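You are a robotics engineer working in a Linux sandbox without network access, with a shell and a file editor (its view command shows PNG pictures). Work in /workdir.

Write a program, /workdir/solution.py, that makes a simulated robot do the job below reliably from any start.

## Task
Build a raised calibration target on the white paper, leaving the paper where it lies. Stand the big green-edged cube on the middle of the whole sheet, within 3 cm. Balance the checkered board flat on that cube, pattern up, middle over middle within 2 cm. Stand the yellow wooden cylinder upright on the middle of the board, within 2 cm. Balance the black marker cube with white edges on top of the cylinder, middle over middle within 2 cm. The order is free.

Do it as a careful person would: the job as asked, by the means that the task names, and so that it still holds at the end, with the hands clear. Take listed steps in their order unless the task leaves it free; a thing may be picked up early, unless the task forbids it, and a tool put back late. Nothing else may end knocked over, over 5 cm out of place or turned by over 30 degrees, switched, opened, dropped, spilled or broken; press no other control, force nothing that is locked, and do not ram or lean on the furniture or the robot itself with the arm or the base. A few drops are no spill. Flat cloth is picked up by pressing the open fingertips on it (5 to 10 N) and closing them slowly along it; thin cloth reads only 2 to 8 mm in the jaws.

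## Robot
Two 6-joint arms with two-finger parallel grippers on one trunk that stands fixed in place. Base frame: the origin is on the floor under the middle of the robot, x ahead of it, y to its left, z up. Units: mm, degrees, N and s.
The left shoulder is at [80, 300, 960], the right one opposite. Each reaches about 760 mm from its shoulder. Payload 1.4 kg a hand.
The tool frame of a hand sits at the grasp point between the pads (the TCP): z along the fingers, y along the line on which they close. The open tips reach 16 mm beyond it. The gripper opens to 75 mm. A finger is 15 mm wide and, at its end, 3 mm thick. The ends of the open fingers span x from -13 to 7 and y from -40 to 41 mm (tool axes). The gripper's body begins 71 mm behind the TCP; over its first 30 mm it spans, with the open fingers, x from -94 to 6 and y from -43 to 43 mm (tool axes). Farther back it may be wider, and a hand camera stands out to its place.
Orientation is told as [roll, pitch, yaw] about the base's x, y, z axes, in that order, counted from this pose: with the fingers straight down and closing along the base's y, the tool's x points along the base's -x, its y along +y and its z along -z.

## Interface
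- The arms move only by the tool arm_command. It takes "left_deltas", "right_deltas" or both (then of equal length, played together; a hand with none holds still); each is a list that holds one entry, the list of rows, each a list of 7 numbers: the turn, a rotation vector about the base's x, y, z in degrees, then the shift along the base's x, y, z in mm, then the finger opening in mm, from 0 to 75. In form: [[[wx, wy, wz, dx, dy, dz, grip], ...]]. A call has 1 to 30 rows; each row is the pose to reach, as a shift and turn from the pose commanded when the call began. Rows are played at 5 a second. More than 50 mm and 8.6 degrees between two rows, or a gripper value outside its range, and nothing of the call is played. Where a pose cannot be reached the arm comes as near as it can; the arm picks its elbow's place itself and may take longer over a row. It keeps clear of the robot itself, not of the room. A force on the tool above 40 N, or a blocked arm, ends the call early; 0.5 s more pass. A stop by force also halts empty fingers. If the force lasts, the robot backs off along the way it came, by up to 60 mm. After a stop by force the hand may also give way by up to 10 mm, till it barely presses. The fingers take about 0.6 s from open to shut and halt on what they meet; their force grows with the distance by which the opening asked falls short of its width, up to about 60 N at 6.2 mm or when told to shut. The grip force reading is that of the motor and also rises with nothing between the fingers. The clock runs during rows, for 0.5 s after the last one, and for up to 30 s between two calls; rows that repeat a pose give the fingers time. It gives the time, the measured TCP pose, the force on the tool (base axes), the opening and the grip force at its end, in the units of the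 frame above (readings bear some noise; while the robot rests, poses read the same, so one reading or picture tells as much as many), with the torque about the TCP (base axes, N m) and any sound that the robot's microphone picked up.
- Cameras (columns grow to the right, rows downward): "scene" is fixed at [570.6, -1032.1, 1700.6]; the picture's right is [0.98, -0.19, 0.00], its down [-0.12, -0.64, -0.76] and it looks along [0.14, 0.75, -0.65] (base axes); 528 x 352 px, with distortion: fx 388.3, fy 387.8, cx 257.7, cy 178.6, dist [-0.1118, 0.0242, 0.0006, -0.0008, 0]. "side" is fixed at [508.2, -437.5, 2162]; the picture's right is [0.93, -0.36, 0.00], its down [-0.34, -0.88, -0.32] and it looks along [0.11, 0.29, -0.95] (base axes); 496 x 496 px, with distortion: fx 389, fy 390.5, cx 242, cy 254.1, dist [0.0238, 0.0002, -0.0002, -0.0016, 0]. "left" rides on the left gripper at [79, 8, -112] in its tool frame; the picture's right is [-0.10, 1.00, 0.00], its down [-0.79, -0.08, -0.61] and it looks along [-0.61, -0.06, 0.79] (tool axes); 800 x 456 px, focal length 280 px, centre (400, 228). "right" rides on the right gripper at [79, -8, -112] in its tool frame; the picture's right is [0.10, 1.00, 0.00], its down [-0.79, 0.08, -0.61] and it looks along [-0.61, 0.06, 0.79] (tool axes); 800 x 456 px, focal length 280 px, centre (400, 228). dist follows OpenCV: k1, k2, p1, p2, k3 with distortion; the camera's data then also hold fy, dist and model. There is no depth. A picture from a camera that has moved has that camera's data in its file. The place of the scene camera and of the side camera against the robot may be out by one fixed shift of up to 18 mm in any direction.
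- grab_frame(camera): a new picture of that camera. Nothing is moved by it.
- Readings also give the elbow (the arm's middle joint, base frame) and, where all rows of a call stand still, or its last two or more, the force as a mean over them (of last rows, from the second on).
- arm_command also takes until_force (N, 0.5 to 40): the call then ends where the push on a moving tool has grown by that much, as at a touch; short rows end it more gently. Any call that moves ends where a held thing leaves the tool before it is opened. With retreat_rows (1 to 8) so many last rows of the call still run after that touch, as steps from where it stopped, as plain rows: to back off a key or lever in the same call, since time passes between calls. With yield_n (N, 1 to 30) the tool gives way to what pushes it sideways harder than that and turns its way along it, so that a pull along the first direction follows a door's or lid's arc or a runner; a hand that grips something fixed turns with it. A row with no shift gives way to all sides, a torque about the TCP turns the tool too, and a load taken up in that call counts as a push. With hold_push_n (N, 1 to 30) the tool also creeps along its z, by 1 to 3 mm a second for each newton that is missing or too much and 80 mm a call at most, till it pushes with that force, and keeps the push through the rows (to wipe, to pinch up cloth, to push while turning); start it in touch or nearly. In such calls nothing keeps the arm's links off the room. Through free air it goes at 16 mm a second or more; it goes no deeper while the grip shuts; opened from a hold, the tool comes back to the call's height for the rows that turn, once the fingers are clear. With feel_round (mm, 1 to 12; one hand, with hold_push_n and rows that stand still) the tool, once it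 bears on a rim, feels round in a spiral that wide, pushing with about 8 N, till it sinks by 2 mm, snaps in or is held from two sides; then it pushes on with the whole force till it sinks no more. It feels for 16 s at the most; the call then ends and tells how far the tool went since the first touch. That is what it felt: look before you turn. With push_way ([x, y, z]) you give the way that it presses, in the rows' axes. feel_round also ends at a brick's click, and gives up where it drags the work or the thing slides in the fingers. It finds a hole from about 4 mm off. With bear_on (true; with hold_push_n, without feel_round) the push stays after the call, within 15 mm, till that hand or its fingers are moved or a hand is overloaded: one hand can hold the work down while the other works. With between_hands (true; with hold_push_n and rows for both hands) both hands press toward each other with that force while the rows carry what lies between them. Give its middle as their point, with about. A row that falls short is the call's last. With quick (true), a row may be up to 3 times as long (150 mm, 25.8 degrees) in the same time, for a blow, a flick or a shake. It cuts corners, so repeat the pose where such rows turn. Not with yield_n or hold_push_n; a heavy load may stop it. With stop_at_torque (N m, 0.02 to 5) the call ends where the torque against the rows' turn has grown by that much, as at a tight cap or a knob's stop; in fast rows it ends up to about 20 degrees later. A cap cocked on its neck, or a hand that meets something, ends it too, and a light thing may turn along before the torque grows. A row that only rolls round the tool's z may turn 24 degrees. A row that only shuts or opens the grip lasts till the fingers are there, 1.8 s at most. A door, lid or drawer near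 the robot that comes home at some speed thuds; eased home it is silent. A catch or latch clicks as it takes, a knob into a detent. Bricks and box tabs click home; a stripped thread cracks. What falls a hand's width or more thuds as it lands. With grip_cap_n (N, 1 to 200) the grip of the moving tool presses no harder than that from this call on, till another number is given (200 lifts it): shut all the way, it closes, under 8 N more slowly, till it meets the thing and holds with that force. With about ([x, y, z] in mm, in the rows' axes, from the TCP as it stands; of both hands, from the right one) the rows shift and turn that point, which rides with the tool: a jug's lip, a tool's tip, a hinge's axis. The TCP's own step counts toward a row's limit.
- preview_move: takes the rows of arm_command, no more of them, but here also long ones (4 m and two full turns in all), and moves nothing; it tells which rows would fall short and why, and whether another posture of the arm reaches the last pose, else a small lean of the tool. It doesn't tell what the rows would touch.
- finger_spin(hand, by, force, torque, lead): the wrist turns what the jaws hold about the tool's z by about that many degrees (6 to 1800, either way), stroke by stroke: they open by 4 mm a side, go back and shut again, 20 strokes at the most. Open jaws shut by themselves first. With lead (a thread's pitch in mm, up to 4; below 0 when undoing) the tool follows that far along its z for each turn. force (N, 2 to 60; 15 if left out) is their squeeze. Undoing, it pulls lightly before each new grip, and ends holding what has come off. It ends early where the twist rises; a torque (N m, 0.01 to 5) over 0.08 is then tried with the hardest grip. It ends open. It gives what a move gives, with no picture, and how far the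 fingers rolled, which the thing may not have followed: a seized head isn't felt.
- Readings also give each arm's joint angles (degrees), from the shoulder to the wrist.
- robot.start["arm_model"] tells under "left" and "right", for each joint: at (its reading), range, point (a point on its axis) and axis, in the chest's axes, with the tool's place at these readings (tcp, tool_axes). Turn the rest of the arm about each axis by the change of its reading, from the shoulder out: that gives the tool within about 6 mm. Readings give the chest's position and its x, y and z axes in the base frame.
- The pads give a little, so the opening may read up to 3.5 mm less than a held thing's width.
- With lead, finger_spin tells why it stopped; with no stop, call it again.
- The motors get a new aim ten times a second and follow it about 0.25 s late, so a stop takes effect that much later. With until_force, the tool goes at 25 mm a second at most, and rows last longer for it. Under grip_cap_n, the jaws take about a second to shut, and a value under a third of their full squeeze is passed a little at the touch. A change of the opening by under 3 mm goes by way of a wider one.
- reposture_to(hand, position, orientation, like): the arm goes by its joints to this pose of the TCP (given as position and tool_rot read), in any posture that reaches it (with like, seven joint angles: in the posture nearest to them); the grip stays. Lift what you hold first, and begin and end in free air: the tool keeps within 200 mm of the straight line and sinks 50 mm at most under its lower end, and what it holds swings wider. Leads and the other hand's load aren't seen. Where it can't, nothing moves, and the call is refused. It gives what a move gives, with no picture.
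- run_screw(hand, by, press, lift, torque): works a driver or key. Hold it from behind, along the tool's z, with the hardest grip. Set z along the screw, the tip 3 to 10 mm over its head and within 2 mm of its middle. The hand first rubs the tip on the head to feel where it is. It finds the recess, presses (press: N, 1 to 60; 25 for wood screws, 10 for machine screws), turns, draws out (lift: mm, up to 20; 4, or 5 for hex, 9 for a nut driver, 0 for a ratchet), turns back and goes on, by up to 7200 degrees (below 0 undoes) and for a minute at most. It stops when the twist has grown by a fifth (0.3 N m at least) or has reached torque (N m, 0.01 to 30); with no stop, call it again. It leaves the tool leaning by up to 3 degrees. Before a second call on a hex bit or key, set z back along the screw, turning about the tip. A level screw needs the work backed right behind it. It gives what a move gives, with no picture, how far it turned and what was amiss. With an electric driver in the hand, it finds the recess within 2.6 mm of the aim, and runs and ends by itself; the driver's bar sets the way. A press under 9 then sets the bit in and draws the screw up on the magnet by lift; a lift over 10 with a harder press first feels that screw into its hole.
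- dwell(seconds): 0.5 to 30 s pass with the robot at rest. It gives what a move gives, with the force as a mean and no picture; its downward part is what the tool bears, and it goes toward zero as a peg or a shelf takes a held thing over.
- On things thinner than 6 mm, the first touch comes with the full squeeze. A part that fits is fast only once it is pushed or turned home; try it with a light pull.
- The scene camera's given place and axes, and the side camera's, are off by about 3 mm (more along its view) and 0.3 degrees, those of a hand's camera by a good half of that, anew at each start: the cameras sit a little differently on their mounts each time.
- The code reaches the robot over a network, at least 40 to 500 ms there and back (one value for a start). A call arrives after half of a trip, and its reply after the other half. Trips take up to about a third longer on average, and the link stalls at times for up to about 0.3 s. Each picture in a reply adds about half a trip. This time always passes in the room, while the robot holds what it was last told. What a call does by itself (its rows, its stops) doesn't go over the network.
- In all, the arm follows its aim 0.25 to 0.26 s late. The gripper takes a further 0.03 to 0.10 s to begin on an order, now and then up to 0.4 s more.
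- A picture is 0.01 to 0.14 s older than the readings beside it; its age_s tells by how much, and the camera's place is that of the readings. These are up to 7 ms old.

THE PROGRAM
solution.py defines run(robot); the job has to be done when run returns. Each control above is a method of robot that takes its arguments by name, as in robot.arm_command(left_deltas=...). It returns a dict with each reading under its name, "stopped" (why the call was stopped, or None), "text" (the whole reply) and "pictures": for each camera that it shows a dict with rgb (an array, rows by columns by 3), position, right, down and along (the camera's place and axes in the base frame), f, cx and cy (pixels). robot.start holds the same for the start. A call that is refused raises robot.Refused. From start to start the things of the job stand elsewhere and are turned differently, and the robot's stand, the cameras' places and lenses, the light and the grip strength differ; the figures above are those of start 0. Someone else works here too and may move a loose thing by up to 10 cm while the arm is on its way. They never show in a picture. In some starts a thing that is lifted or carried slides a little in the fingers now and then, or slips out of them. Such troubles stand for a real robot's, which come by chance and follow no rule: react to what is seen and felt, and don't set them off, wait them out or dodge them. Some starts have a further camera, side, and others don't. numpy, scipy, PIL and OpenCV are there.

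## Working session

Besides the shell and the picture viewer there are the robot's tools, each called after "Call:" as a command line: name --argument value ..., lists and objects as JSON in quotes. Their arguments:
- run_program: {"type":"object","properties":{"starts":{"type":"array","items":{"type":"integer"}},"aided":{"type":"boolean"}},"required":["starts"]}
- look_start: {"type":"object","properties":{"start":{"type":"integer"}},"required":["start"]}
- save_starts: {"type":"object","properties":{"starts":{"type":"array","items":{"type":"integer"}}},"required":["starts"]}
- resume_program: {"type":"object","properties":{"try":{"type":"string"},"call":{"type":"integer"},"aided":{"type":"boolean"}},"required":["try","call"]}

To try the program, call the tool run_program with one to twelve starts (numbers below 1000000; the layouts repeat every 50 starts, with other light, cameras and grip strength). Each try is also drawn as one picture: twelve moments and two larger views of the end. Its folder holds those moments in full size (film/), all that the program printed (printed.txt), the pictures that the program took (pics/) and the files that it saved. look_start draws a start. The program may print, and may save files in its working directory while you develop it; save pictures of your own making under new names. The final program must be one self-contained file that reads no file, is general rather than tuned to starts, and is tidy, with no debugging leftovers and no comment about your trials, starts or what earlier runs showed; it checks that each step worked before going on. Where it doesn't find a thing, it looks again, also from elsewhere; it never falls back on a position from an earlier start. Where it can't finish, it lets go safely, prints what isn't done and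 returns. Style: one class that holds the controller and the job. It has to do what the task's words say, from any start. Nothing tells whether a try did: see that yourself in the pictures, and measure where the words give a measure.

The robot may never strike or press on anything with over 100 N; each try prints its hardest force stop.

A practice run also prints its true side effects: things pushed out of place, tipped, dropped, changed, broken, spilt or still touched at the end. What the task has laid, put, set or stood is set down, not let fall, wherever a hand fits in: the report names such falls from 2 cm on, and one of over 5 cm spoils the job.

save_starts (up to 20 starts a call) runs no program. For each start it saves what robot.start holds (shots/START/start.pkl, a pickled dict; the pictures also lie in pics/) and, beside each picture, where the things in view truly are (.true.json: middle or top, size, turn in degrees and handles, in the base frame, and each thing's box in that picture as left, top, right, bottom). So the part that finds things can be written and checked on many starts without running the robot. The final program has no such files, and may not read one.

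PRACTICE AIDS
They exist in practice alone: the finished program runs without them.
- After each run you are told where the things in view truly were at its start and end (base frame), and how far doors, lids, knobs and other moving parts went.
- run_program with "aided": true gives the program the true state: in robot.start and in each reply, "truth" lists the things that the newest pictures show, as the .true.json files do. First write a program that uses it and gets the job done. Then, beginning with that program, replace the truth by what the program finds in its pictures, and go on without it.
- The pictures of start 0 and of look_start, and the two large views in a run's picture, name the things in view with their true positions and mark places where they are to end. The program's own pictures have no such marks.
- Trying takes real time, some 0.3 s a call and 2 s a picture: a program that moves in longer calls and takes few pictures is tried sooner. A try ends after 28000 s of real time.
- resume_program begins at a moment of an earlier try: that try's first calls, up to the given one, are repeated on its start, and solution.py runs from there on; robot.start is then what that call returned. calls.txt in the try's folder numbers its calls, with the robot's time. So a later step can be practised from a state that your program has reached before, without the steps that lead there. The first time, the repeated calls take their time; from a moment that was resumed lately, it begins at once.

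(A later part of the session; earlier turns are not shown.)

```bash
cd /workdir/dev; cat p2_vision.py p3_sense.py
```

```text
# ---------------------------------------------------------------- vision

# The picture channel in which a thing stands out from the bench, and those that hint at it.
OUTLINE_CHANNEL = {"board": "pale", "green": "green", "marker": "pale", "cylinder": "yellow",
                   "blue": "blue"}
BLOB_CHANNELS = {"paper": ["white"], "board": ["dark", "white"], "green": ["green"],
                 "marker": ["dark", "pale"], "cylinder": ["yellow"], "blue": ["blue"]}
LEAST_EDGE = 5.0
VENEER = 5.0  # So far down the bench's front has the colour of its top.

# The least error of a fitted pose, and the turns from which a search sets out.
FIT_FLOOR = {name: np.repeat(floor, 3) for name, floor in {
    "paper": (0.6, 0.3), "board": (0.4, 0.25), "green": (0.4, 0.5), "marker": (0.4, 0.5),
    "cylinder": (1.2, 2.0), "blue": (1.0, 1.5)}.items()}
RESTING_TURNS = {
    "paper": [about("z", range(0, 180, 30))], "board": [about("z", range(0, 360, 30))],
    "cylinder": [np.eye(4)[None], about("z", range(0, 180, 30)) @ about("y", 90)],
    **{name: [about("z", range(0, 90, 18))] for name in ("green", "marker", "blue")}}
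# Steps that bring the board's squares onto themselves, and so can deceive a fit.
CHECKER_ALIASES = [shift([15 * i, 15 * j + 12 * flip, 0]) @ about("z", 180 * flip)
                   for i, j, flip in product(range(-2, 3), range(-2, 3), (0, 1))
                   if (i + j + flip) % 2 == 0 and abs(i) + abs(j) <= 2]


def frame_edges(middle, half, spacing, outward, gap):
    """Edge samples round a rectangle: point, way to the brighter side, face normal, spacing, gap.

    The gap is how far off the edge may be searched before a like one comes.
    """
    rows = []
    for axis, side in product((0, 1), (-1, 1)):
        count = max(2, round(2 * half[1 - axis] / spacing))
        for along in (np.arange(count) + 0.5) / count * 2 - 1:
            point, way = np.array(middle, float), np.zeros(3)
            point[axis] += side * half[axis]
            point[1 - axis] += along * (half[1 - axis] - 1)
            way[axis] = side * outward
            rows.append([*point, *way, 0, 0, 1, spacing, gap])
    return np.array(rows)


def cube_print(name, squares):
    face = np.vstack([frame_edges((0, 0, SIZE[name][2] / 2), (half, half), 4, outward, gap)
                      for half, outward, gap in squares])
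    return np.vstack([np.hstack([face[:, i:i + 3] @ turn[:3, :3].T for i in (0, 3, 6)] + [face[:, 9:]])
                      for turn in CUBE_TURNS[:6]])


PRINTED = {
    "paper": ("white", frame_edges((0, 0, 0), SIZE["paper"] / 2, 8, -1, 60)),
    "board": ("grey", np.vstack([frame_edges((15 * i - 52.5, 15 * j - 24, 9), (7.5, 7.5), 7, 1, 12)
                                 for i in range(8) for j in range(5) if (i + j) % 2 == 0])),
    "green": ("grey", cube_print("green", [(16, 1, 5), (20, -1, 4.5)])),
    "marker": ("grey", cube_print("marker", [(21, 1, 6)])),
}


def picture_pose(picture):
    pose = shift(picture["position"])
    axes = np.array([picture["right"], picture["down"], picture["along"]], float).T
    pose[:3, :3] = Rotation.from_matrix(axes).as_matrix()
    return pose


def project(view, points):
    """Pixels and depths of points in the base frame."""
    local = (points - view["pose"][:3, 3]) @ view["pose"][:3, :3]
    return local[..., :2] / np.maximum(local[..., 2:], 1) * view["f"] + view["centre"], local[..., 2]


def sample(image, pixels):
    pixels = np.atleast_2d(pixels[..., 0]).astype("f4"), np.atleast_2d(pixels[..., 1]).astype("f4")
    return cv2.remap(image, *pixels, cv2.INTER_LINEAR, borderMode=cv2.BORDER_REPLICATE)


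def make_view(picture, mount, opening):
    """A hand camera's picture as channels, with a mask of what its own hand leaves free."""
    rgb = cv2.GaussianBlur(picture["rgb"].astype("f4"), (0, 0), 0.7)
    r, g, b = np.moveaxis(rgb, -1, 0)
    warm = np.maximum(r, g)
    view = {
        "f": picture["f"], "centre": np.array([picture["cx"], picture["cy"]]) - 0.5, "pose": mount,
        "grey": rgb.mean(axis=2), "white": rgb.min(axis=2), "dark": 255 - rgb.max(axis=2),
        "pale": 120 * np.minimum((b + 8) / (warm + 8), 1),
        "green": 150 * np.maximum((g - np.maximum(r, b)) / (g + 20), -0.1),
        "blue": 150 * np.maximum((b - warm) / (b + 20), -0.1),
        "yellow": 250 * np.maximum((np.minimum(r, g) - b) / (warm + 20), 0.3),
    }
    finger = np.array([(7, 0, 17), (-13, 0, 17), (7, 4, 17), (7, 27, -58), (7, 27, -75),
                       (7, 0, -75), (-85, 0, -60)]) + [0, opening / 2, 0]
    body = np.array(list(product((-94, 7), (-60, 60), (-125, -62))))
    hidden = np.zeros(rgb.shape[:2], np.uint8)
    for part in (finger, finger * [1, -1, 1], body):
        cv2.fillConvexPoly(hidden, cv2.convexHull(project(view, part)[0].astype(np.int32)), 1)
    hidden[[0, -1]] = hidden[:, [0, -1]] = 1
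    view["free"] = 1 - cv2.dilate(hidden, np.ones((9, 9), np.uint8))
    wood = (view["free"] > 0) & (r > g * 1.15) & (g > b * 1.5) & (r > 80)
    view["wood"] = {key: float(np.median(view[key][wood])) if wood.any() else 0.0
                    for key in ("white", "dark", "pale", "yellow")}
    return view


def in_sight(view, points, name=None):
    """Which points lie in the picture, behind neither the hand nor another thing."""
    pixels, depth = project(view, points)
    visible = (depth > 20) & (sample(view["free"], pixels).reshape(depth.shape) > 0)
    for other, pose in view["things"].items():
        if other not in (name, "paper"):
            local = (points - pose[:3, 3]) @ pose[:3, :3]
            ray = (view["pose"][:3, 3] - points) @ pose[:3, :3] + 1e-9
            half = SIZE[other] / 2 + [1.5, 1.5, -2]
            near, far = np.sort([(-half - local) / ray, (half - local) / ray], axis=0)
            visible &= np.maximum(near.max(axis=-1), 0) >= np.minimum(far.min(axis=-1), 1)
    return visible


def printed_edges(view, name, pose):
    """Visible samples of the print: point, normal in the picture, length and gap in pixels."""
    table = PRINTED[name][1]
    points = carry_points(pose, table[:, :3])
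    way, facing = table[:, 3:6] @ pose[:3, :3].T, table[:, 6:9] @ pose[:3, :3].T
    ray = view["pose"][:3, 3] - points
    pixels = project(view, points)[0]
    along = project(view, points + np.cross(way, facing))[0] - pixels
    length = np.linalg.norm(along, axis=1) + 1e-9
    normals = along[:, ::-1] * [1, -1] / length[:, None]
    across = (normals * (project(view, points + way)[0] - pixels)).sum(axis=1)
    gaps = np.abs(across) * table[:, 10]
    keep = ((ray * facing).sum(axis=1) > 0.12 * np.linalg.norm(ray, axis=1)) & (gaps > 2.2)
    edges = np.column_stack([points, normals * np.sign(across)[:, None], length * table[:, 9], gaps])
    return edges[keep & in_sight(view, points, name)]


def outline_edges(view, name, pose):
    """Visible samples of the silhouette (of the board: its white top), in the same form."""
    points = carry_points(pose, corners(name)[1::2] if name == "board" else corners(name))
    pixels, depth = project(view, points)
    if depth.min() < 20:
        return np.empty((0, 7))
    hull = cv2.convexHull(pixels.astype("f4"), returnPoints=False).ravel()
    rows = []
    for i, j in zip(hull, np.roll(hull, 1)):
        along = pixels[j] - pixels[i]
        length = np.hypot(*along) + 1e-9
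        normal = np.array([along[1], -along[0]]) / length
        normal *= np.sign(normal @ (pixels.mean(axis=0) - pixels[i]))
        count = min(int(length / 5) + 1, 30)
        rows += [[*(points[i] + (points[j] - points[i]) * (k + 0.5) / count), *normal, length / count, 40]
                 for k in range(count)]
    edges = np.array(rows)
    return edges[in_sight(view, edges[:, :3], name)]


def match_edges(view, channel, edges, reach):
    """How far along its normal each sample finds its edge in the picture; nan where it finds none."""
    if not len(edges):
        return np.empty(0)
    offsets = np.arange(-reach - 1, reach + 1.01, 0.5)
    pixels = project(view, edges[:, :3])[0][:, None] + edges[:, None, 3:5] * offsets[:, None]
    profile = sample(view[channel], pixels)
    slope = profile[:, 2:] - profile[:, :-2]
    before, here, after, offsets = slope[:, :-2], slope[:, 1:-1], slope[:, 2:], offsets[2:-2]
    peak = (here >= before) & (here >= after) & (here > LEAST_EDGE) & (np.abs(offsets) <= edges[:, 6:])
    merit = peak * here * np.exp(-0.5 * (offsets / reach) ** 2)
    best = np.arange(len(edges)), merit.argmax(axis=1)
    bend = np.minimum((before - 2 * here + after)[best], -1e-3)
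    return np.where(peak[best], offsets[best[1]] + 0.25 * (before - after)[best] / bend, np.nan)


def edge_sets(view, name, pose):
    """Channel and samples of a thing's edges; the set that proves the thing best comes first."""
    sets = [(PRINTED[name][0], printed_edges(view, name, pose))] if name in PRINTED else []
    if name in OUTLINE_CHANNEL:
        sets.append((OUTLINE_CHANNEL[name], outline_edges(view, name, pose)))
    return sets


def fit_pose(view, name, guess, spread, reach):
    """Fits a thing's edges to the picture, searching from `reach` pixels down to two.

    Gives the pose, its information matrix, the share of the edges that were found and the length
    of those in sight. `spread` is the covariance of the guess.
    """
    pose, prior, information = guess, np.linalg.inv(spread), np.zeros((6, 6))
    reaches = [r for r in (30, 22, 16, 12, 9, 6, 4) if r <= reach] + [3, 2, 2]
    for reach in reaches:
        sets = edge_sets(view, name, pose)
        if len(sets) == 2 and reach > 8 and len(sets[1][1]) > 10:
            sets = sets[1:]
        edges = np.vstack([edges for _, edges in sets])
        found = np.concatenate([match_edges(view, *each, reach) for each in sets])
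        trust = np.concatenate([np.full(len(e), 0.1 if k else 1.0) for k, (_, e) in enumerate(sets)])
        trust *= np.minimum(edges[:, 5] / 5, 1)
        edges, trust, found = (a[np.isfinite(found)] for a in (edges, trust, found))
        if len(edges) < 8:
            return None
        pixels, depth = project(view, edges[:, :3])
        normals = edges[:, 3:5]
        outward = (normals * (pixels - view["centre"])).sum(axis=1)
        gain = np.column_stack([normals * view["f"], -outward]) / depth[:, None] @ view["pose"][:3, :3].T
        gain = np.hstack([gain, np.radians(np.cross(edges[:, :3] - pose[:3, 3], gain))])
        noise, step = max(0.6, reach / 4), np.zeros(6)
        for softness in (3, 1.5, 1):
            weight = trust / (noise ** 2 + ((found - gain @ step) / softness) ** 2)
            information = gain.T @ (gain * weight[:, None])
            step = np.linalg.solve(information + prior,
                                   gain.T @ (weight * found) + prior @ step_between(pose, guess))
        pose = nudged(pose, step)
    sets = edge_sets(view, name, pose)
    shares = [edges[np.abs(match_edges(view, channel, edges, 2.5)) < (2.0 if k else 1.2), 5].sum()
              / (edges[:, 5].sum() + 1e-9) for k, (channel, edges) in enumerate(sets)]
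    share = shares[0] * (name != "green" or shares[1] > 0.3)
    return {"pose": pose, "information": information, "share": share, "merit": share + 0.5 * shares[-1],
            "length": sets[0][1][:, 5].sum()}


def convincing(fit, share):
    return fit is not None and fit["share"] >= share and fit["length"] >= 100


def best_fit(fits, share):
    return max((fit for fit in fits if convincing(fit, share)), key=lambda fit: fit["merit"], default=None)


def part_in_sight(view, name, pose):
    return in_sight(view, carry_points(pose, skin(name)), name).mean()


def blob_middles(view, name, channel, height):
    """Places at this height where the picture has a patch of about the thing's colour and size."""
    wood = view["wood"]
    level = {"white": wood["white"] * 1.3 + 55, "dark": 255 - (255 - wood["dark"]) * 0.5,
             "pale": wood["pale"] + 30, "yellow": wood["yellow"] + 28, "green": 15, "blue": 25}[channel]
    mask = ((view[channel] > level) & (view["free"] > 0)).astype(np.uint8)
    if channel != "white":
        mask = cv2.morphologyEx(mask, cv2.MORPH_CLOSE, np.ones((9, 9), np.uint8))
    mask = cv2.morphologyEx(mask, cv2.MORPH_OPEN, np.ones((3, 3), np.uint8))
    camera, places = view["pose"], []
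    for contour in cv2.findContours(mask, cv2.RETR_EXTERNAL, cv2.CHAIN_APPROX_SIMPLE)[0]:
        hull = cv2.convexHull(contour)[:, 0]
        rays = np.column_stack([(hull - view["centre"]) / view["f"], np.ones(len(hull))]) @ camera[:3, :3].T
        if cv2.contourArea(hull) < 120 or rays[:, 2].max() > -0.03 or camera[2, 3] < height + 10:
            continue
        patch = (camera[:2, 3] + rays[:, :2] * (height - camera[2, 3]) / rays[:, 2:]).astype("f4")
        place = np.r_[cv2.minAreaRect(patch)[0], height]
        whole = project(view, corners(name) + place)[0].astype("f4")
        part = cv2.contourArea(hull) / (cv2.contourArea(cv2.convexHull(whole)) + 1e-9)
        if 0.2 < part < 1.8 and 280 < place[0] < 1000 and abs(place[1]) < 650:
            places.append(place)
    return places


def find_front_edge(view):
    """The x at which the bench's top begins, or None if the picture does not show it well."""
    xs, ys = np.arange(240, 640, 0.5), np.arange(-450, 450, 6.0)
    points = np.stack(np.meshgrid(xs, ys, [BENCH_Z]), axis=-1)[:, :, 0]
    pixels, depth = project(view, points)
    usable = in_sight(view, points) & (depth < 450)
    wood = sample(view["pale"], pixels) < view["wood"]["pale"] + 11
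    samples = []
    for seen, top in zip(usable, wood):
        runs = np.convolve(seen & top, np.ones(30), "valid") == 30
        first = runs.argmax()
        if runs.any() and first >= 30 and seen[first - 30:first].all() and top[first - 30:first].mean() < 0.3:
            samples.append(xs[first])
    if len(samples) < 15:
        return None
    edge = np.median(samples)
    slant = (edge - view["pose"][0, 3]) / (view["pose"][2, 3] - BENCH_Z)
    agreed = np.mean(np.abs(samples - edge) < 3) > 0.7 and abs(slant) < 0.9
    return edge + VENEER * max(slant, 0) if agreed else None



# ---------------------------------------------------------------- the controller and the job

class TowerBuilder:
    """Finds the things, keeps the arms calibrated, and stacks the four layers."""

    def __init__(self, robot):
        self.robot = robot
        self.reading = robot.start
        self.command = {hand: self.read_pose(hand) for hand in SIDE}
        self.opening = dict.fromkeys(SIDE, OPEN)
        self.sag = {hand: np.zeros(6) for hand in SIDE}
        self.lead = {hand: np.zeros(6) for hand in SIDE}
        self.mount = {hand: inverse(self.read_pose(hand)) @ picture_pose(robot.start["pictures"][hand])
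                      for hand in SIDE}
        self.errors = {hand: np.zeros(len(ARM_SPREAD)) for hand in SIDE}
        self.covariance = np.diag(np.r_[ARM_SPREAD, ARM_SPREAD, np.ones(6 * len(SIZE))] ** 2)
        self.things = {}
        self.held = {}
        self.edge = NEAREST_EDGE
        self.random = np.random.default_rng(0)
        self.unrest = 0.0
        self.placings = dict.fromkeys(LAYERS, 0)

    # ------------------------------------------------------------ where the arms are

    def read_pose(self, hand):
        turn = np.eye(4)
        turn[:3, :3] = Rotation.from_euler("xyz", self.reading[f"{hand}_tool_rot"], degrees=True).as_matrix()
        return shift(self.reading[f"{hand}_position"]) @ turn @ FINGERS_DOWN

    def joints(self, hand):
        return arm_joints(inverse(FOOT[hand]) @ self.read_pose(hand))

    def width(self, hand):
        return self.reading[f"{hand}_gripper_width"]

    def links(self, hand, joints, errors=None):
        """True poses of elbow, forearm's end, wrist and tool at these joint readings."""
        errors = self.errors[hand] if errors is None else errors
        foot = nudged(FOOT[hand], errors[BASE])
        return [foot @ frame for frame in arm_frames(joints + errors[ZEROS] + errors[PLAY])]

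    def tool(self, hand):
        return self.links(hand, self.joints(hand))[-1]

    def camera(self, hand, joints, errors):
        return self.links(hand, joints, errors)[-1] @ nudged(self.mount[hand], errors[MOUNT])

    def joints_for(self, hand, tool):
        """The joint readings at which the tool truly has this pose."""
        errors = self.errors[hand]
        return arm_joints(inverse(nudged(FOOT[hand], errors[BASE])) @ tool) - errors[ZEROS] - errors[PLAY]

    # ------------------------------------------------------------ where the things are

    def scene(self):
        """The poses of all known things, those in a hand included."""
        return {**self.things, **{name: self.tool(hand) @ inverse(grip)
                                  for hand, (name, grip) in self.held.items()}}

    def level_under(self, name, pose):
        """The height of what a thing at this pose rests on."""
        level = BENCH_Z
        for other, lower in self.things.items():
            probe = np.r_[pose[:2, 3], lower[2, 3]]
            if other != name and lower[2, 3] < pose[2, 3] - 20 and thing_distance(other, lower, probe) < 3:
                level = max(level, top_of(other, lower))
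        return level

    def resting(self, name, pose):
        """The nearest pose in which the thing stands flat, or the cylinder lies, on what is under it."""
        pose = likest(name, pose, np.eye(4))
        if name == "cylinder" and tilt(pose) > 45:
            turn = about("z", bearing(pose[:3, 2])) @ about("y", 90)
        else:
            turn = about("z", bearing(pose[:3, 0]))
        return shift([*pose[:2, 3], self.level_under(name, pose) - bottom_of(name, turn)]) @ turn

    def forget(self, slot, spread):
        self.covariance[slot, :] = self.covariance[:, slot] = 0
        self.covariance[slot, slot] = np.diag(np.square(spread))

    def assume(self, name, pose, spread):
        self.things[name] = pose
        self.forget(SLOT[name], spread)

    def loosen(self, hand):
        """After a move the joints sit anew in their play."""
        start = SLOT[hand].start
        self.errors[hand][PLAY] *= 0.5
        play = slice(start + PLAY.start, start + PLAY.stop)
        self.covariance[play, :] *= 0.5
        self.covariance[:, play] *= 0.5
        self.covariance[play, play] += np.diag(ARM_SPREAD[PLAY] ** 2) * (3 if hand in self.held else 0.75)

    def sensitivity(self, view, name, pose):
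        """How the pose at which a thing is seen changes with the filter's state."""
        matrix = np.zeros((6, len(self.covariance)))
        matrix[:, SLOT[name]] = np.eye(6)
        matrix[:, SLOT[view["hand"]]] = -view["drift"]
        matrix[:3, SLOT[view["hand"]]] -= np.radians(
            np.cross(view["drift"][3:].T, pose[:3, 3] - view["pose"][:3, 3])).T
        return matrix

    def fuse(self, view, name, fit):
        """Kalman update with one fit; False if it does not agree with what is known."""
        pose = self.things[name]
        seen = step_between(pose, likest(name, fit["pose"], pose))
        ray = pose[:3, 3] - view["pose"][:3, 3]
        noise = np.linalg.inv(fit["information"] + np.eye(6) * 1e-4) * 2 + np.diag(FIT_FLOOR[name] ** 2)
        noise[:3, :3] += np.outer(ray, ray) * (FIT_FLOOR[name][0] * 0.01) ** 2
        matrix = self.sensitivity(view, name, pose)
        weight = np.linalg.inv(matrix @ self.covariance @ matrix.T + noise)
        if seen @ weight @ seen > 28:
            return False
        gain = self.covariance @ matrix.T @ weight
        change, keep = gain @ seen, np.eye(len(gain)) - gain @ matrix
        self.covariance = keep @ self.covariance @ keep.T + gain @ noise @ gain.T
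        for hand in SIDE:
            self.errors[hand] += change[SLOT[hand]]
        self.things = {other: nudged(pose, change[SLOT[other]]) for other, pose in self.things.items()}
        return True

    def adopt(self, view, name, fit):
        """Takes a fit as the new place of a thing: resting if that agrees, else as it is seen."""
        before = dict(self.things), self.covariance.copy()
        self.assume(name, self.resting(name, fit["pose"]), ANYWHERE_FLAT)
        if self.fuse(view, name, fit):
            return True
        if name != "paper" and convincing(fit, 0.9) and bottom_of(name, fit["pose"]) > BENCH_Z - 4:
            self.assume(name, fit["pose"], ANYWHERE)
            return self.fuse(view, name, fit)
        self.things, self.covariance = before
        return False

    def expected_spread(self, view, name, pose, own):
        """Covariance of the pose at which a thing should appear, given its own spread."""
        matrix = self.sensitivity(view, name, pose)
        matrix[:, SLOT[name]] = 0
        return matrix @ self.covariance @ matrix.T + np.diag(np.square(own))

    def track(self, view, name):
        """Fits a thing near the pose at which it is expected."""
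        pose = view["things"][name]
        own = [3, 3, 1, 1, 1, 3] if name in self.things else [6] * 6
        spread = self.expected_spread(view, name, pose, own)
        scale = view["f"] / max(distance(pose, view["pose"]), 80)
        reach = 2.5 * scale * np.sqrt(np.diag(spread)[:3].max())
        fits = [fit_pose(view, name, pose, spread, pixels) for pixels in (4, max(reach, 9))]
        return best_fit(fits, 0.7)

    def search(self, view, name):
        """Fits a thing to each patch of its colour, wherever it may have come to rest."""
        levels = [BENCH_Z] + [top_of(other, self.things[other]) for other in ("green", "board", "cylinder")
                              if other in self.things and other == SUPPORT.get(name)]
        fits = []
        for level, turns, channel in product(levels, RESTING_TURNS[name], BLOB_CHANNELS[name]):
            for place in blob_middles(view, name, channel, level - bottom_of(name, turns[0])):
                if any(thing_distance(other, pose, place) < 5 for other, pose in view["things"].items()
                       if other not in (name, "paper")):
                    continue
                for guess in shift(place) @ turns:
                    spread = self.expected_spread(view, name, guess, [25, 25, 2, 2, 2, 15])
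                    fits.append(fit_pose(view, name, guess, spread, 30))
        best = best_fit(fits, 0.4)
        if best and name == "board":
            spread = self.expected_spread(view, name, best["pose"], [4, 4, 2, 2, 2, 3])
            fits += [fit_pose(view, name, best["pose"] @ step, spread, 4) for step in CHECKER_ALIASES]
        best = best_fit(fits, 0.8)
        return best if best and part_in_sight(view, name, best["pose"]) > 0.6 else None

    def look(self, hand, *wanted):
        """Takes a picture and updates all that it shows. Gives the names of the things seen."""
        picture = self.robot.grab_frame(camera=hand)["pictures"][hand]
        joints = arm_joints(inverse(FOOT[hand]) @ picture_pose(picture) @ inverse(self.mount[hand]))
        self.loosen(hand)
        view = make_view(picture, self.mount[hand], self.width(hand))
        errors = self.errors[hand]
        camera = self.camera(hand, joints, errors)
        view["hand"] = hand
        view["drift"] = np.array([step_between(camera, self.camera(hand, joints, errors + step)) * 10
                                  for step in np.eye(len(errors)) * 0.1]).T
        holders = {name: holder for holder, (name, _) in self.held.items()}
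        seen = set()
        for name in sorted(SIZE, key=lambda name: (name in holders, name not in self.things)):
            view["pose"], view["things"] = self.camera(hand, joints, errors), self.scene()
            known = name in view["things"]
            fit = self.track(view, name) if known else None
            if name in holders:
                if fit:
                    pose = likest(name, fit["pose"], view["things"][name])
                    self.held[holders[name]] = name, inverse(pose) @ self.tool(holders[name])
                    seen.add(name)
            elif fit and self.fuse(view, name, fit):
                seen.add(name)
            elif fit or not known or name in wanted or part_in_sight(view, name, self.things[name]) > 0.7:
                fit = best_fit([fit, self.search(view, name)], 0.8)
                if fit and self.adopt(view, name, fit):
                    seen.add(name)
        view["pose"], view["things"] = self.camera(hand, joints, errors), self.scene()
        edge = find_front_edge(view) if seen - set(holders) and "board" in view["things"] else None
        if edge is not None and ("edge" in wanted or abs(edge - self.edge) < 8):
            self.edge = edge
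            seen.add("edge")
        self.view = view
        return seen
```

```bash
cd /workdir/dev; cat p4_plan.py p5_move.py
```

```text
    # ------------------------------------------------------------ room to move

    def spheres(self, hand, joints, opening):
        """Middles and radii of spheres that cover hand and forearm."""
        _, forearm, wrist, tool = self.links(hand, joints)
        finger = FINGER_SPHERES + [0, opening / 2, 0, 0]
        parts = [(tool, np.vstack([finger, finger * [1, -1, 1, 1], BODY_SPHERES, CAMERA_SPHERE[hand]])),
                 (wrist, WRIST_SPHERES), (forearm, FOREARM_SPHERES)]
        return (np.concatenate([carry_points(frame, part[:, :3]) for frame, part in parts], axis=-2),
                np.concatenate([part[:, 3] for _, part in parts]))

    def world(self, hand, without=(), parked=False):
        """The obstacles for a hand: things by their names, and the other arm as a few big spheres."""
        other = OTHER[hand]
        own = self.held.get(hand, [None])[0]
        world = {name: pose for name, pose in self.scene().items() if name not in (*without, own, "paper")}
        elbow, forearm, _, tool = self.links(other, PARKED[other] if parked else self.joints(other))
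        world["arm"] = np.vstack([carry_points(frame, points) for frame, points in (
            (tool, HAND_OUTLINE), (forearm, FOREARM_SPHERES[:, :3]),
            (elbow, np.outer([-90, -180, -270], [0, 0, 1])))])
        return world

    def room(self, points, world):
        """The distance from each point to the nearest obstacle."""
        outside = np.stack([self.edge - points[..., 0], points[..., 2] - BENCH_Z], axis=-1)
        room = np.minimum(np.linalg.norm(np.maximum(outside, 0), axis=-1) + np.minimum(outside.max(axis=-1), 0),
                          box_distance(points - PLATFORM_MIDDLE, PLATFORM_HALF))
        if not room.size:
            return room
        low, high = points.reshape(-1, 3).min(axis=0), points.reshape(-1, 3).max(axis=0)
        for name, pose in world.items():
            for middle in pose if name == "arm" else [pose[:3, 3]]:
                if box_distance(middle - (low + high) / 2, (high - low) / 2) < 170:
                    room = np.minimum(room, np.linalg.norm(points - middle, axis=-1) - 55 if name == "arm"
                                      else thing_distance(name, pose, points))
        return room

    def clearance(self, hand, joints, opening, world):
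        points, radii = self.spheres(hand, joints, opening)
        return (self.room(points, world) - radii).min(axis=-1)

    def ease(self, hand, stations, opening, world):
        """How well the hand can pass through these tool poses (first axis): 0 is the limit, 1 ample."""
        joints = self.joints_for(hand, np.asarray(stations))
        ease = joint_margin(joints).min(axis=0) / 6
        some = ease > 0
        ease[some] = np.minimum(ease[some], self.clearance(hand, joints[:, some], opening, world).min(axis=0) / 12)
        return np.minimum(ease, 1) + 0.04 * np.clip(ease, 0, 4)

    def grip_ease(self, hand, name, tools, world):
        """The ease of taking or leaving a thing at these tool poses."""
        stations = tools, tools @ rise(-BACK_OFF), rise(LIFT) @ tools
        return self.ease(hand, stations, APPROACH_WIDTH[name], world)

    # ------------------------------------------------------------ choosing grips

    def pick_options(self, hand, name, pose, grips, world):
        """For each grip, the ease of the best way to take the thing with it, and that tool pose."""
        if name == "board":
            tools = pose @ grips
            level = np.cross([0, 0, 1], tools[:, :3, 2])
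            dips = np.array([0, 7, 14, 21])
            turns = Rotation.from_rotvec(np.multiply.outer(dips, level).reshape(-1, 3), degrees=True)
            tools = np.tile(tools, (len(dips), 1, 1, 1))
            tools[..., :3, :3] = turns.as_matrix().reshape(len(dips), -1, 3, 3) @ tools[..., :3, :3]
            extra = 0.008 * dips[:, None]
        else:
            tools, extra = alike_frames(name, pose)[:, None] @ grips, 0
        ease = self.grip_ease(hand, name, tools, world) - extra
        return ease.max(axis=0), tools[ease.argmax(axis=0), np.arange(len(grips))]

    def place_options(self, hand, name, targets, grips, world):
        """For each grip, the ease of the best of these target poses, and that pose."""
        beside = {other: pose for other, pose in world.items() if other != SUPPORT[name]}
        room = self.room(carry_points(rise(12) @ targets, skin(name)), beside).min(axis=-1) - 12 * (name == "board")
        ease = self.grip_ease(hand, name, targets[:, None] @ grips, world)
        ease = np.where(room[:, None] < 8, np.minimum(ease, room[:, None] / 12), ease)
        return ease.max(axis=0), targets[ease.argmax(axis=0)]

    def tower_targets(self, name):
        """The poses, in every turn, that a layer may have in the tower."""
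        lower = ("paper",) + LAYERS[:LAYERS.index(name)]
        base = [each for each in lower if each == "paper" or self.offset(each) < np.inf][-1]
        place = self.things[base][:2, 3]
        if base == "paper":
            way = min((foot[:2, 3] - place for foot in FOOT.values()), key=np.linalg.norm)
            place = place + way * np.clip(np.linalg.norm(way) - 675, 0, 14) / np.linalg.norm(way)
        return standing(name, place, np.arange(0, 360, 8), BENCH_Z + sum(SIZE[each][2] for each in lower))

    def free_spots(self, name, keep_off=()):
        """Places on the bare bench where a cube or the cylinder can be left."""
        spots = np.array(list(product(self.edge + np.array([50, 90, 140, 200]), range(-400, 330, 45), [BENCH_Z])))
        for other, pose in self.things.items():
            if other != name:
                level = np.column_stack([spots[:, :2], np.full(len(spots), pose[2, 3])])
                spots = spots[thing_distance(other, pose, level) > (40 if other == "paper" else 70)]
        for point in keep_off:
            spots = spots[np.linalg.norm(spots + [0, 0, 40] - point, axis=1) > 90]
        return spots

    def plan_move(self, name, pose, targets, without=()):
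        """The best hand and grip to bring a thing from a pose to one of the targets."""
        plans = [{"ease": -1.0, "merit": -9.0}]
        grips, costs = GRIPS[name]
        for hand in SIDE:
            world = self.world(hand, (name, *without), parked=True)
            pick, tools = self.pick_options(hand, name, pose, grips, world)
            some = np.flatnonzero(pick > 0)
            if len(some):
                place, goals = self.place_options(hand, name, targets, grips[some], world)
                ease = np.minimum(pick[some], place)
                merit = ease + 0.1 * (pick[some] + place) - costs[some] + self.random.normal(0, self.unrest, len(some))
                best = merit.argmax()
                tool, grip = tools[some[best]], grips[some[best]]
                plans.append({"ease": ease[best], "merit": merit[best], "hand": hand, "name": name, "tool": tool,
                              "grip": grip, "targets": targets, "stations": [tool, goals[best] @ grip]})
        return max(plans, key=lambda plan: plan["merit"])

    def plan_relay(self, name, without=(), keep_off=()):
        """A move to the free spot and turn from which a thing can best go on to the tower."""
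        pose, spots, grips = self.things[name], self.free_spots(name, keep_off), GRIPS[name][0]
        lying = tilt(likest(name, pose, np.eye(4))) > 45
        plans = [{"ease": -1.0, "merit": -9.0}]
        for turns in RESTING_TURNS[name][:1 + lying] if len(spots) else []:
            frames = np.array([alike_frames(name, rise(-bottom_of(name, turn)) @ turn) for turn in turns])
            frames = shift(spots)[:, None, None] @ frames[:, ::2 if frames.shape[1] > 4 else 1]
            legs = np.full((2, len(spots), len(turns)), -1.0)
            for hand in SIDE:
                world = self.world(hand, (name, *without), parked=True)
                ends = (self.pick_options(hand, name, pose, grips, world)[0],
                        self.place_options(hand, name, self.tower_targets(name), grips, world)[0])
                for leg, end in zip(legs, ends):
                    some = np.flatnonzero(end > max(0.7 * end.max(), 0))
                    for index in some[::len(some) // 14 + 1]:
                        ease = self.grip_ease(hand, name, frames @ grips[index], world).max(axis=-1)
                        np.maximum(leg, np.minimum(ease, end[index]), out=leg)
            merit = legs.min(axis=0) + 0.1 * legs.sum(axis=0) + 0.0005 * np.minimum(spots[:, :1] - self.edge, 100)
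            merit -= 0.0002 * np.linalg.norm(spots - pose[:3, 3], axis=1)[:, None]
            best = np.unravel_index(merit.argmax(), merit.shape)
            plan = self.plan_move(name, pose, alike_frames(name, frames[best][0]), without)
            plans.append({**plan, "ease": min(plan["ease"], legs[1][best]), "merit": merit[best], "relay": True})
        return max(plans, key=lambda plan: plan["merit"])

    def plan_pull(self, without=()):
        """The best stroke to draw the board over the front edge, with the fingertips behind its far side."""
        pose = self.things["board"]
        sides = pose @ about("z", range(0, 360, 90)) @ shift([(75, 0, -9), (55, 0, -9)] * 2)
        start = sides[sides[:, 0, 0].argmax()]
        end = shift([self.edge + FOOTHOLD + np.linalg.norm((inverse(pose) @ start)[:2, 3]), pose[1, 3], BENCH_Z])
        goal = end @ inverse(start) @ pose
        onward = self.plan_move("board", goal, self.tower_targets("board"), without)
        sweep = carry_points(straight_line(pose, goal, 15), skin("board")[1::2])
        choices = np.array(list(product(range(10, 56, 3), (0, -15, 15))))
        plans = []
        for hand in SIDE:
            world = self.world(hand, ("board", *without), parked=True)
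            strokes = np.array([[hook_pose(side, *choice, gap) for choice in choices]
                                for side, gap in ((start, HOOK_GAP), (end, 0))])
            ease = self.ease(hand, np.vstack([rise(7) @ strokes, rise(HOOK_LIFT) @ strokes]), OPEN, world)
            ease = np.minimum(ease, min(onward["ease"] + 0.2, self.room(sweep, world).min() / 10))
            merit = ease - 0.004 * choices[:, 0] - 0.005 * np.abs(choices[:, 1])
            best = merit.argmax()
            plans.append({"ease": ease[best], "merit": merit[best], "hand": hand, "name": "board",
                          "stroke": strokes[:, best], "swept": sweep.reshape(-1, 3),
                          "stations": [*strokes[:, best], *onward.get("stations", [])]})
        return max(plans, key=lambda plan: plan["merit"])

    def plan_layer(self, name, without=()):
        """The next step that brings a layer nearer to its place."""
        pose = self.things[name]
        plan = self.plan_move(name, pose, self.tower_targets(name), without)
        if plan["ease"] > 0.7:
            return plan
        if name != "board":
            detour = self.plan_relay(name, without)
        elif pose[0, 3] > self.edge + FOOTHOLD + 3 and pose[2, 3] < BENCH_Z + 14:
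            detour = self.plan_pull(without)
        else:
            return plan
        return detour if detour["ease"] > plan["ease"] + 0.1 else plan

    def plan_step(self, name):
        """As plan_layer, but a later layer that is in the way is moved aside first."""
        plan = self.plan_layer(name)
        later = LAYERS[LAYERS.index(name) + 1:]
        blockers = [(other,) for other in later if other != "board"] + [("cylinder", "marker")] * (len(later) > 1)
        for without in blockers if plan["ease"] < 0.6 else []:
            freed = self.plan_layer(name, without)
            if freed["ease"] > max(plan["ease"] + 0.3, 0.3):
                keep_off = [*carry_points(np.array(freed["stations"]), HAND_OUTLINE).reshape(-1, 3),
                            *freed.get("swept", [])]
                clearing = self.plan_relay(without[0], keep_off=keep_off)
                if clearing["ease"] > 0.2:
                    return clearing
        if plan["ease"] < 0.1:
            raise RuntimeError(f"no way to take the {LABEL[name]}")
        return plan

    # ------------------------------------------------------------ choosing viewpoints and routes

    def viewpoint(self, hand, point):
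        """Joint angles from which the hand's camera sees a point well, and what that view costs."""
        outward = bearing(point - FOOT[hand][:3, 3])
        turn, pitch, reach = np.array(list(product(range(-60, 61, 15), range(0, 81, 8), (200, 250, 310, 390, 490)))).T
        tools = pointing(outward + turn, pitch)
        cameras = point - reach[:, None] * (tools[:, :3, :3] @ SIGHT)
        tools[:, :3, 3] = cameras - tools[:, :3, :3] @ self.mount[hand][:3, 3]
        joints, world = self.joints_for(hand, tools), self.world(hand)
        points, radii = self.spheres(hand, joints, OPEN)
        height = (points[..., 2] - radii).min(axis=1) - BENCH_Z
        room = (self.room(points, world) - radii).min(axis=1)
        rays = point + np.linspace(0.4, 1, 7)[:, None, None] * (cameras - point)
        cost = (reach / 250 + (pitch / 55) ** 2 + np.abs(turn) / 200
                + np.abs(joints - self.joints(hand)).max(axis=1) / 200
                + 2 * (self.room(rays, world).min(axis=0) < 25) + self.random.normal(0, 8 * self.unrest, len(turn)))
        cost[(joint_margin(joints) < 3) | (height < 100) | (room < 45)] = np.inf
        return joints[cost.argmin()], cost.min()

    def route(self, hand, goal):
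        """A free joint path to the goal: direct if that keeps clear, else higher or nearer the body."""
        start, world = self.joints(hand), self.world(hand)
        ends = self.links(hand, np.array([start, goal]))[-1]
        inward = FOOT[hand][:3, 3] - ends[:, :3, 3]
        inward *= [1, 1, 0] / np.linalg.norm(inward[:, :2], axis=1)[:, None]
        detours = [within_limits(self.joints_for(hand, shift(inward * back + [0, 0, up]) @ ends))
                   for back in (0, 70, 160) for up in (25, 55, 100, 160, 230)]
        options = [[]] + detours + [[PARKED[hand]]] + [[a, PARKED[hand], b] for a, b in detours[2::5]]
        best, best_slack = None, -np.inf
        for stops in options:
            path = joint_path(start, *stops, goal)
            tools = self.links(hand, path)[-1]
            room = self.clearance(hand, path, self.width(hand), world)
            if hand in self.held:
                name, grip = self.held[hand]
                room = np.minimum(room, self.room(carry_points(tools @ inverse(grip), skin(name)), world).min(axis=1))
            gone = np.r_[0, np.linalg.norm(np.diff(tools[:, :3, 3], axis=0), axis=1).cumsum()]
            wanted = np.minimum(np.minimum(room[0] + 0.1 * gone, room[-1] + 0.1 * (gone[-1] - gone)), 28)
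            slack = (room - wanted).min()
            if slack > -3:
                return path
            if slack > best_slack and room.min() > min(5, room[0] - 1, room[-1] - 1):
                best, best_slack = path, slack
        if best is None:
            raise RuntimeError(f"no free way for the {hand} hand")
        return best

    # ------------------------------------------------------------ moving

    def play(self, hand, poses, openings):
        """Sends poses (as the arm reads them) and finger openings as rows."""
        for first in range(0, len(poses), 24):
            part = list(zip(poses, openings))[first:first + 24]
            steps = [step_between(self.command[hand], pose) for pose, _ in part]
            rows = [[*map(float, np.roll(step, 3)), float(opening)] for step, (_, opening) in zip(steps, part)]
            try:
                self.reading = self.robot.arm_command(**{f"{hand}_deltas": [rows]})
            except self.robot.Refused as refusal:
                raise RuntimeError(f"a move was refused ({refusal})") from refusal
            self.command[hand], self.opening[hand] = part[-1]
            trouble = self.reading["stopped"] or next((key for key in self.reading if "reach" in key), None)
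            if trouble:
                self.command[hand] = self.read_pose(hand)
                self.sag[hand], self.lead[hand] = np.zeros(6), np.zeros(6)
                raise RuntimeError(f"the {hand} hand stopped ({trouble})")

    def follow(self, hand, path, speed):
        """Moves along a joint path; each joint's command leads by the lag that friction gives it."""
        aims, lead = [arm_joints(inverse(FOOT[hand]) @ self.command[hand])], self.lead[hand]
        for before, joints in zip(path, path[1:]):
            lead = np.clip(lead + 8 * (joints - before), -JOINT_LAG, JOINT_LAG)
            aims.append(np.clip(joints + lead + self.sag[hand], JOINT_LOW + 0.3, JOINT_HIGH - 0.3))
        self.lead[hand], aims = lead, np.array(aims)
        poses = arm_frames(aims)[-1]
        steps = np.array([step_between(a, b) for a, b in zip(poses, poses[1:])])
        rows = np.max([np.linalg.norm(steps[:, :3], axis=1) / speed,
                       np.linalg.norm(steps[:, 3:], axis=1) / (2 + speed / 8),
                       np.abs(np.diff(aims, axis=0)).max(axis=1) / (2 + speed / 6)], axis=0)
        rows = np.r_[0, rows.cumsum()]
        count = int(rows[-1]) + 3
        pace = np.minimum(np.minimum(np.arange(count) + 1, count - np.arange(count)) / 3, 1).cumsum()
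        aims = np.column_stack([np.interp(pace / pace[-1] * rows[-1], rows, angles) for angles in aims.T])
        self.play(hand, FOOT[hand] @ arm_frames(aims)[-1], [self.opening[hand]] * count)

    def learn_sag(self, hand, goal):
        """Notes by how much the joints came to rest off their goal in free air."""
        self.sag[hand] = np.clip(self.sag[hand] + goal - self.joints(hand), -3, 3)

    def travel(self, hand, goal):
        self.follow(hand, self.route(hand, goal), CARRYING if hand in self.held else FAST)
        self.learn_sag(hand, goal)

    def glide(self, hand, tool, speed):
        """Moves the tool in a straight line."""
        path = self.joints_for(hand, straight_line(self.tool(hand), tool, 3))
        self.follow(hand, np.vstack([self.joints(hand), within_limits(path[1:])]), speed)

    def glide_exactly(self, hand, tool, speed, tolerance=1.5):
        """Glides through free air and corrects until the tool is there."""
        for _ in range(5):
            self.glide(hand, tool, speed)
            miss = step_between(self.tool(hand), tool)
            if np.linalg.norm(miss[:3]) > 12:
                raise RuntimeError(f"the {hand} hand is held up")
            self.learn_sag(hand, within_limits(self.joints_for(hand, tool)))
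            if np.linalg.norm(miss[:3]) < tolerance and np.linalg.norm(miss[3:]) < 1:
                return

    def set_fingers(self, hand, *openings):
        self.play(hand, [self.command[hand]] * len(openings), openings)

    def park(self, hand):
        if np.abs(self.joints(hand) - PARKED[hand]).max() > 3:
            self.travel(hand, PARKED[hand])
```

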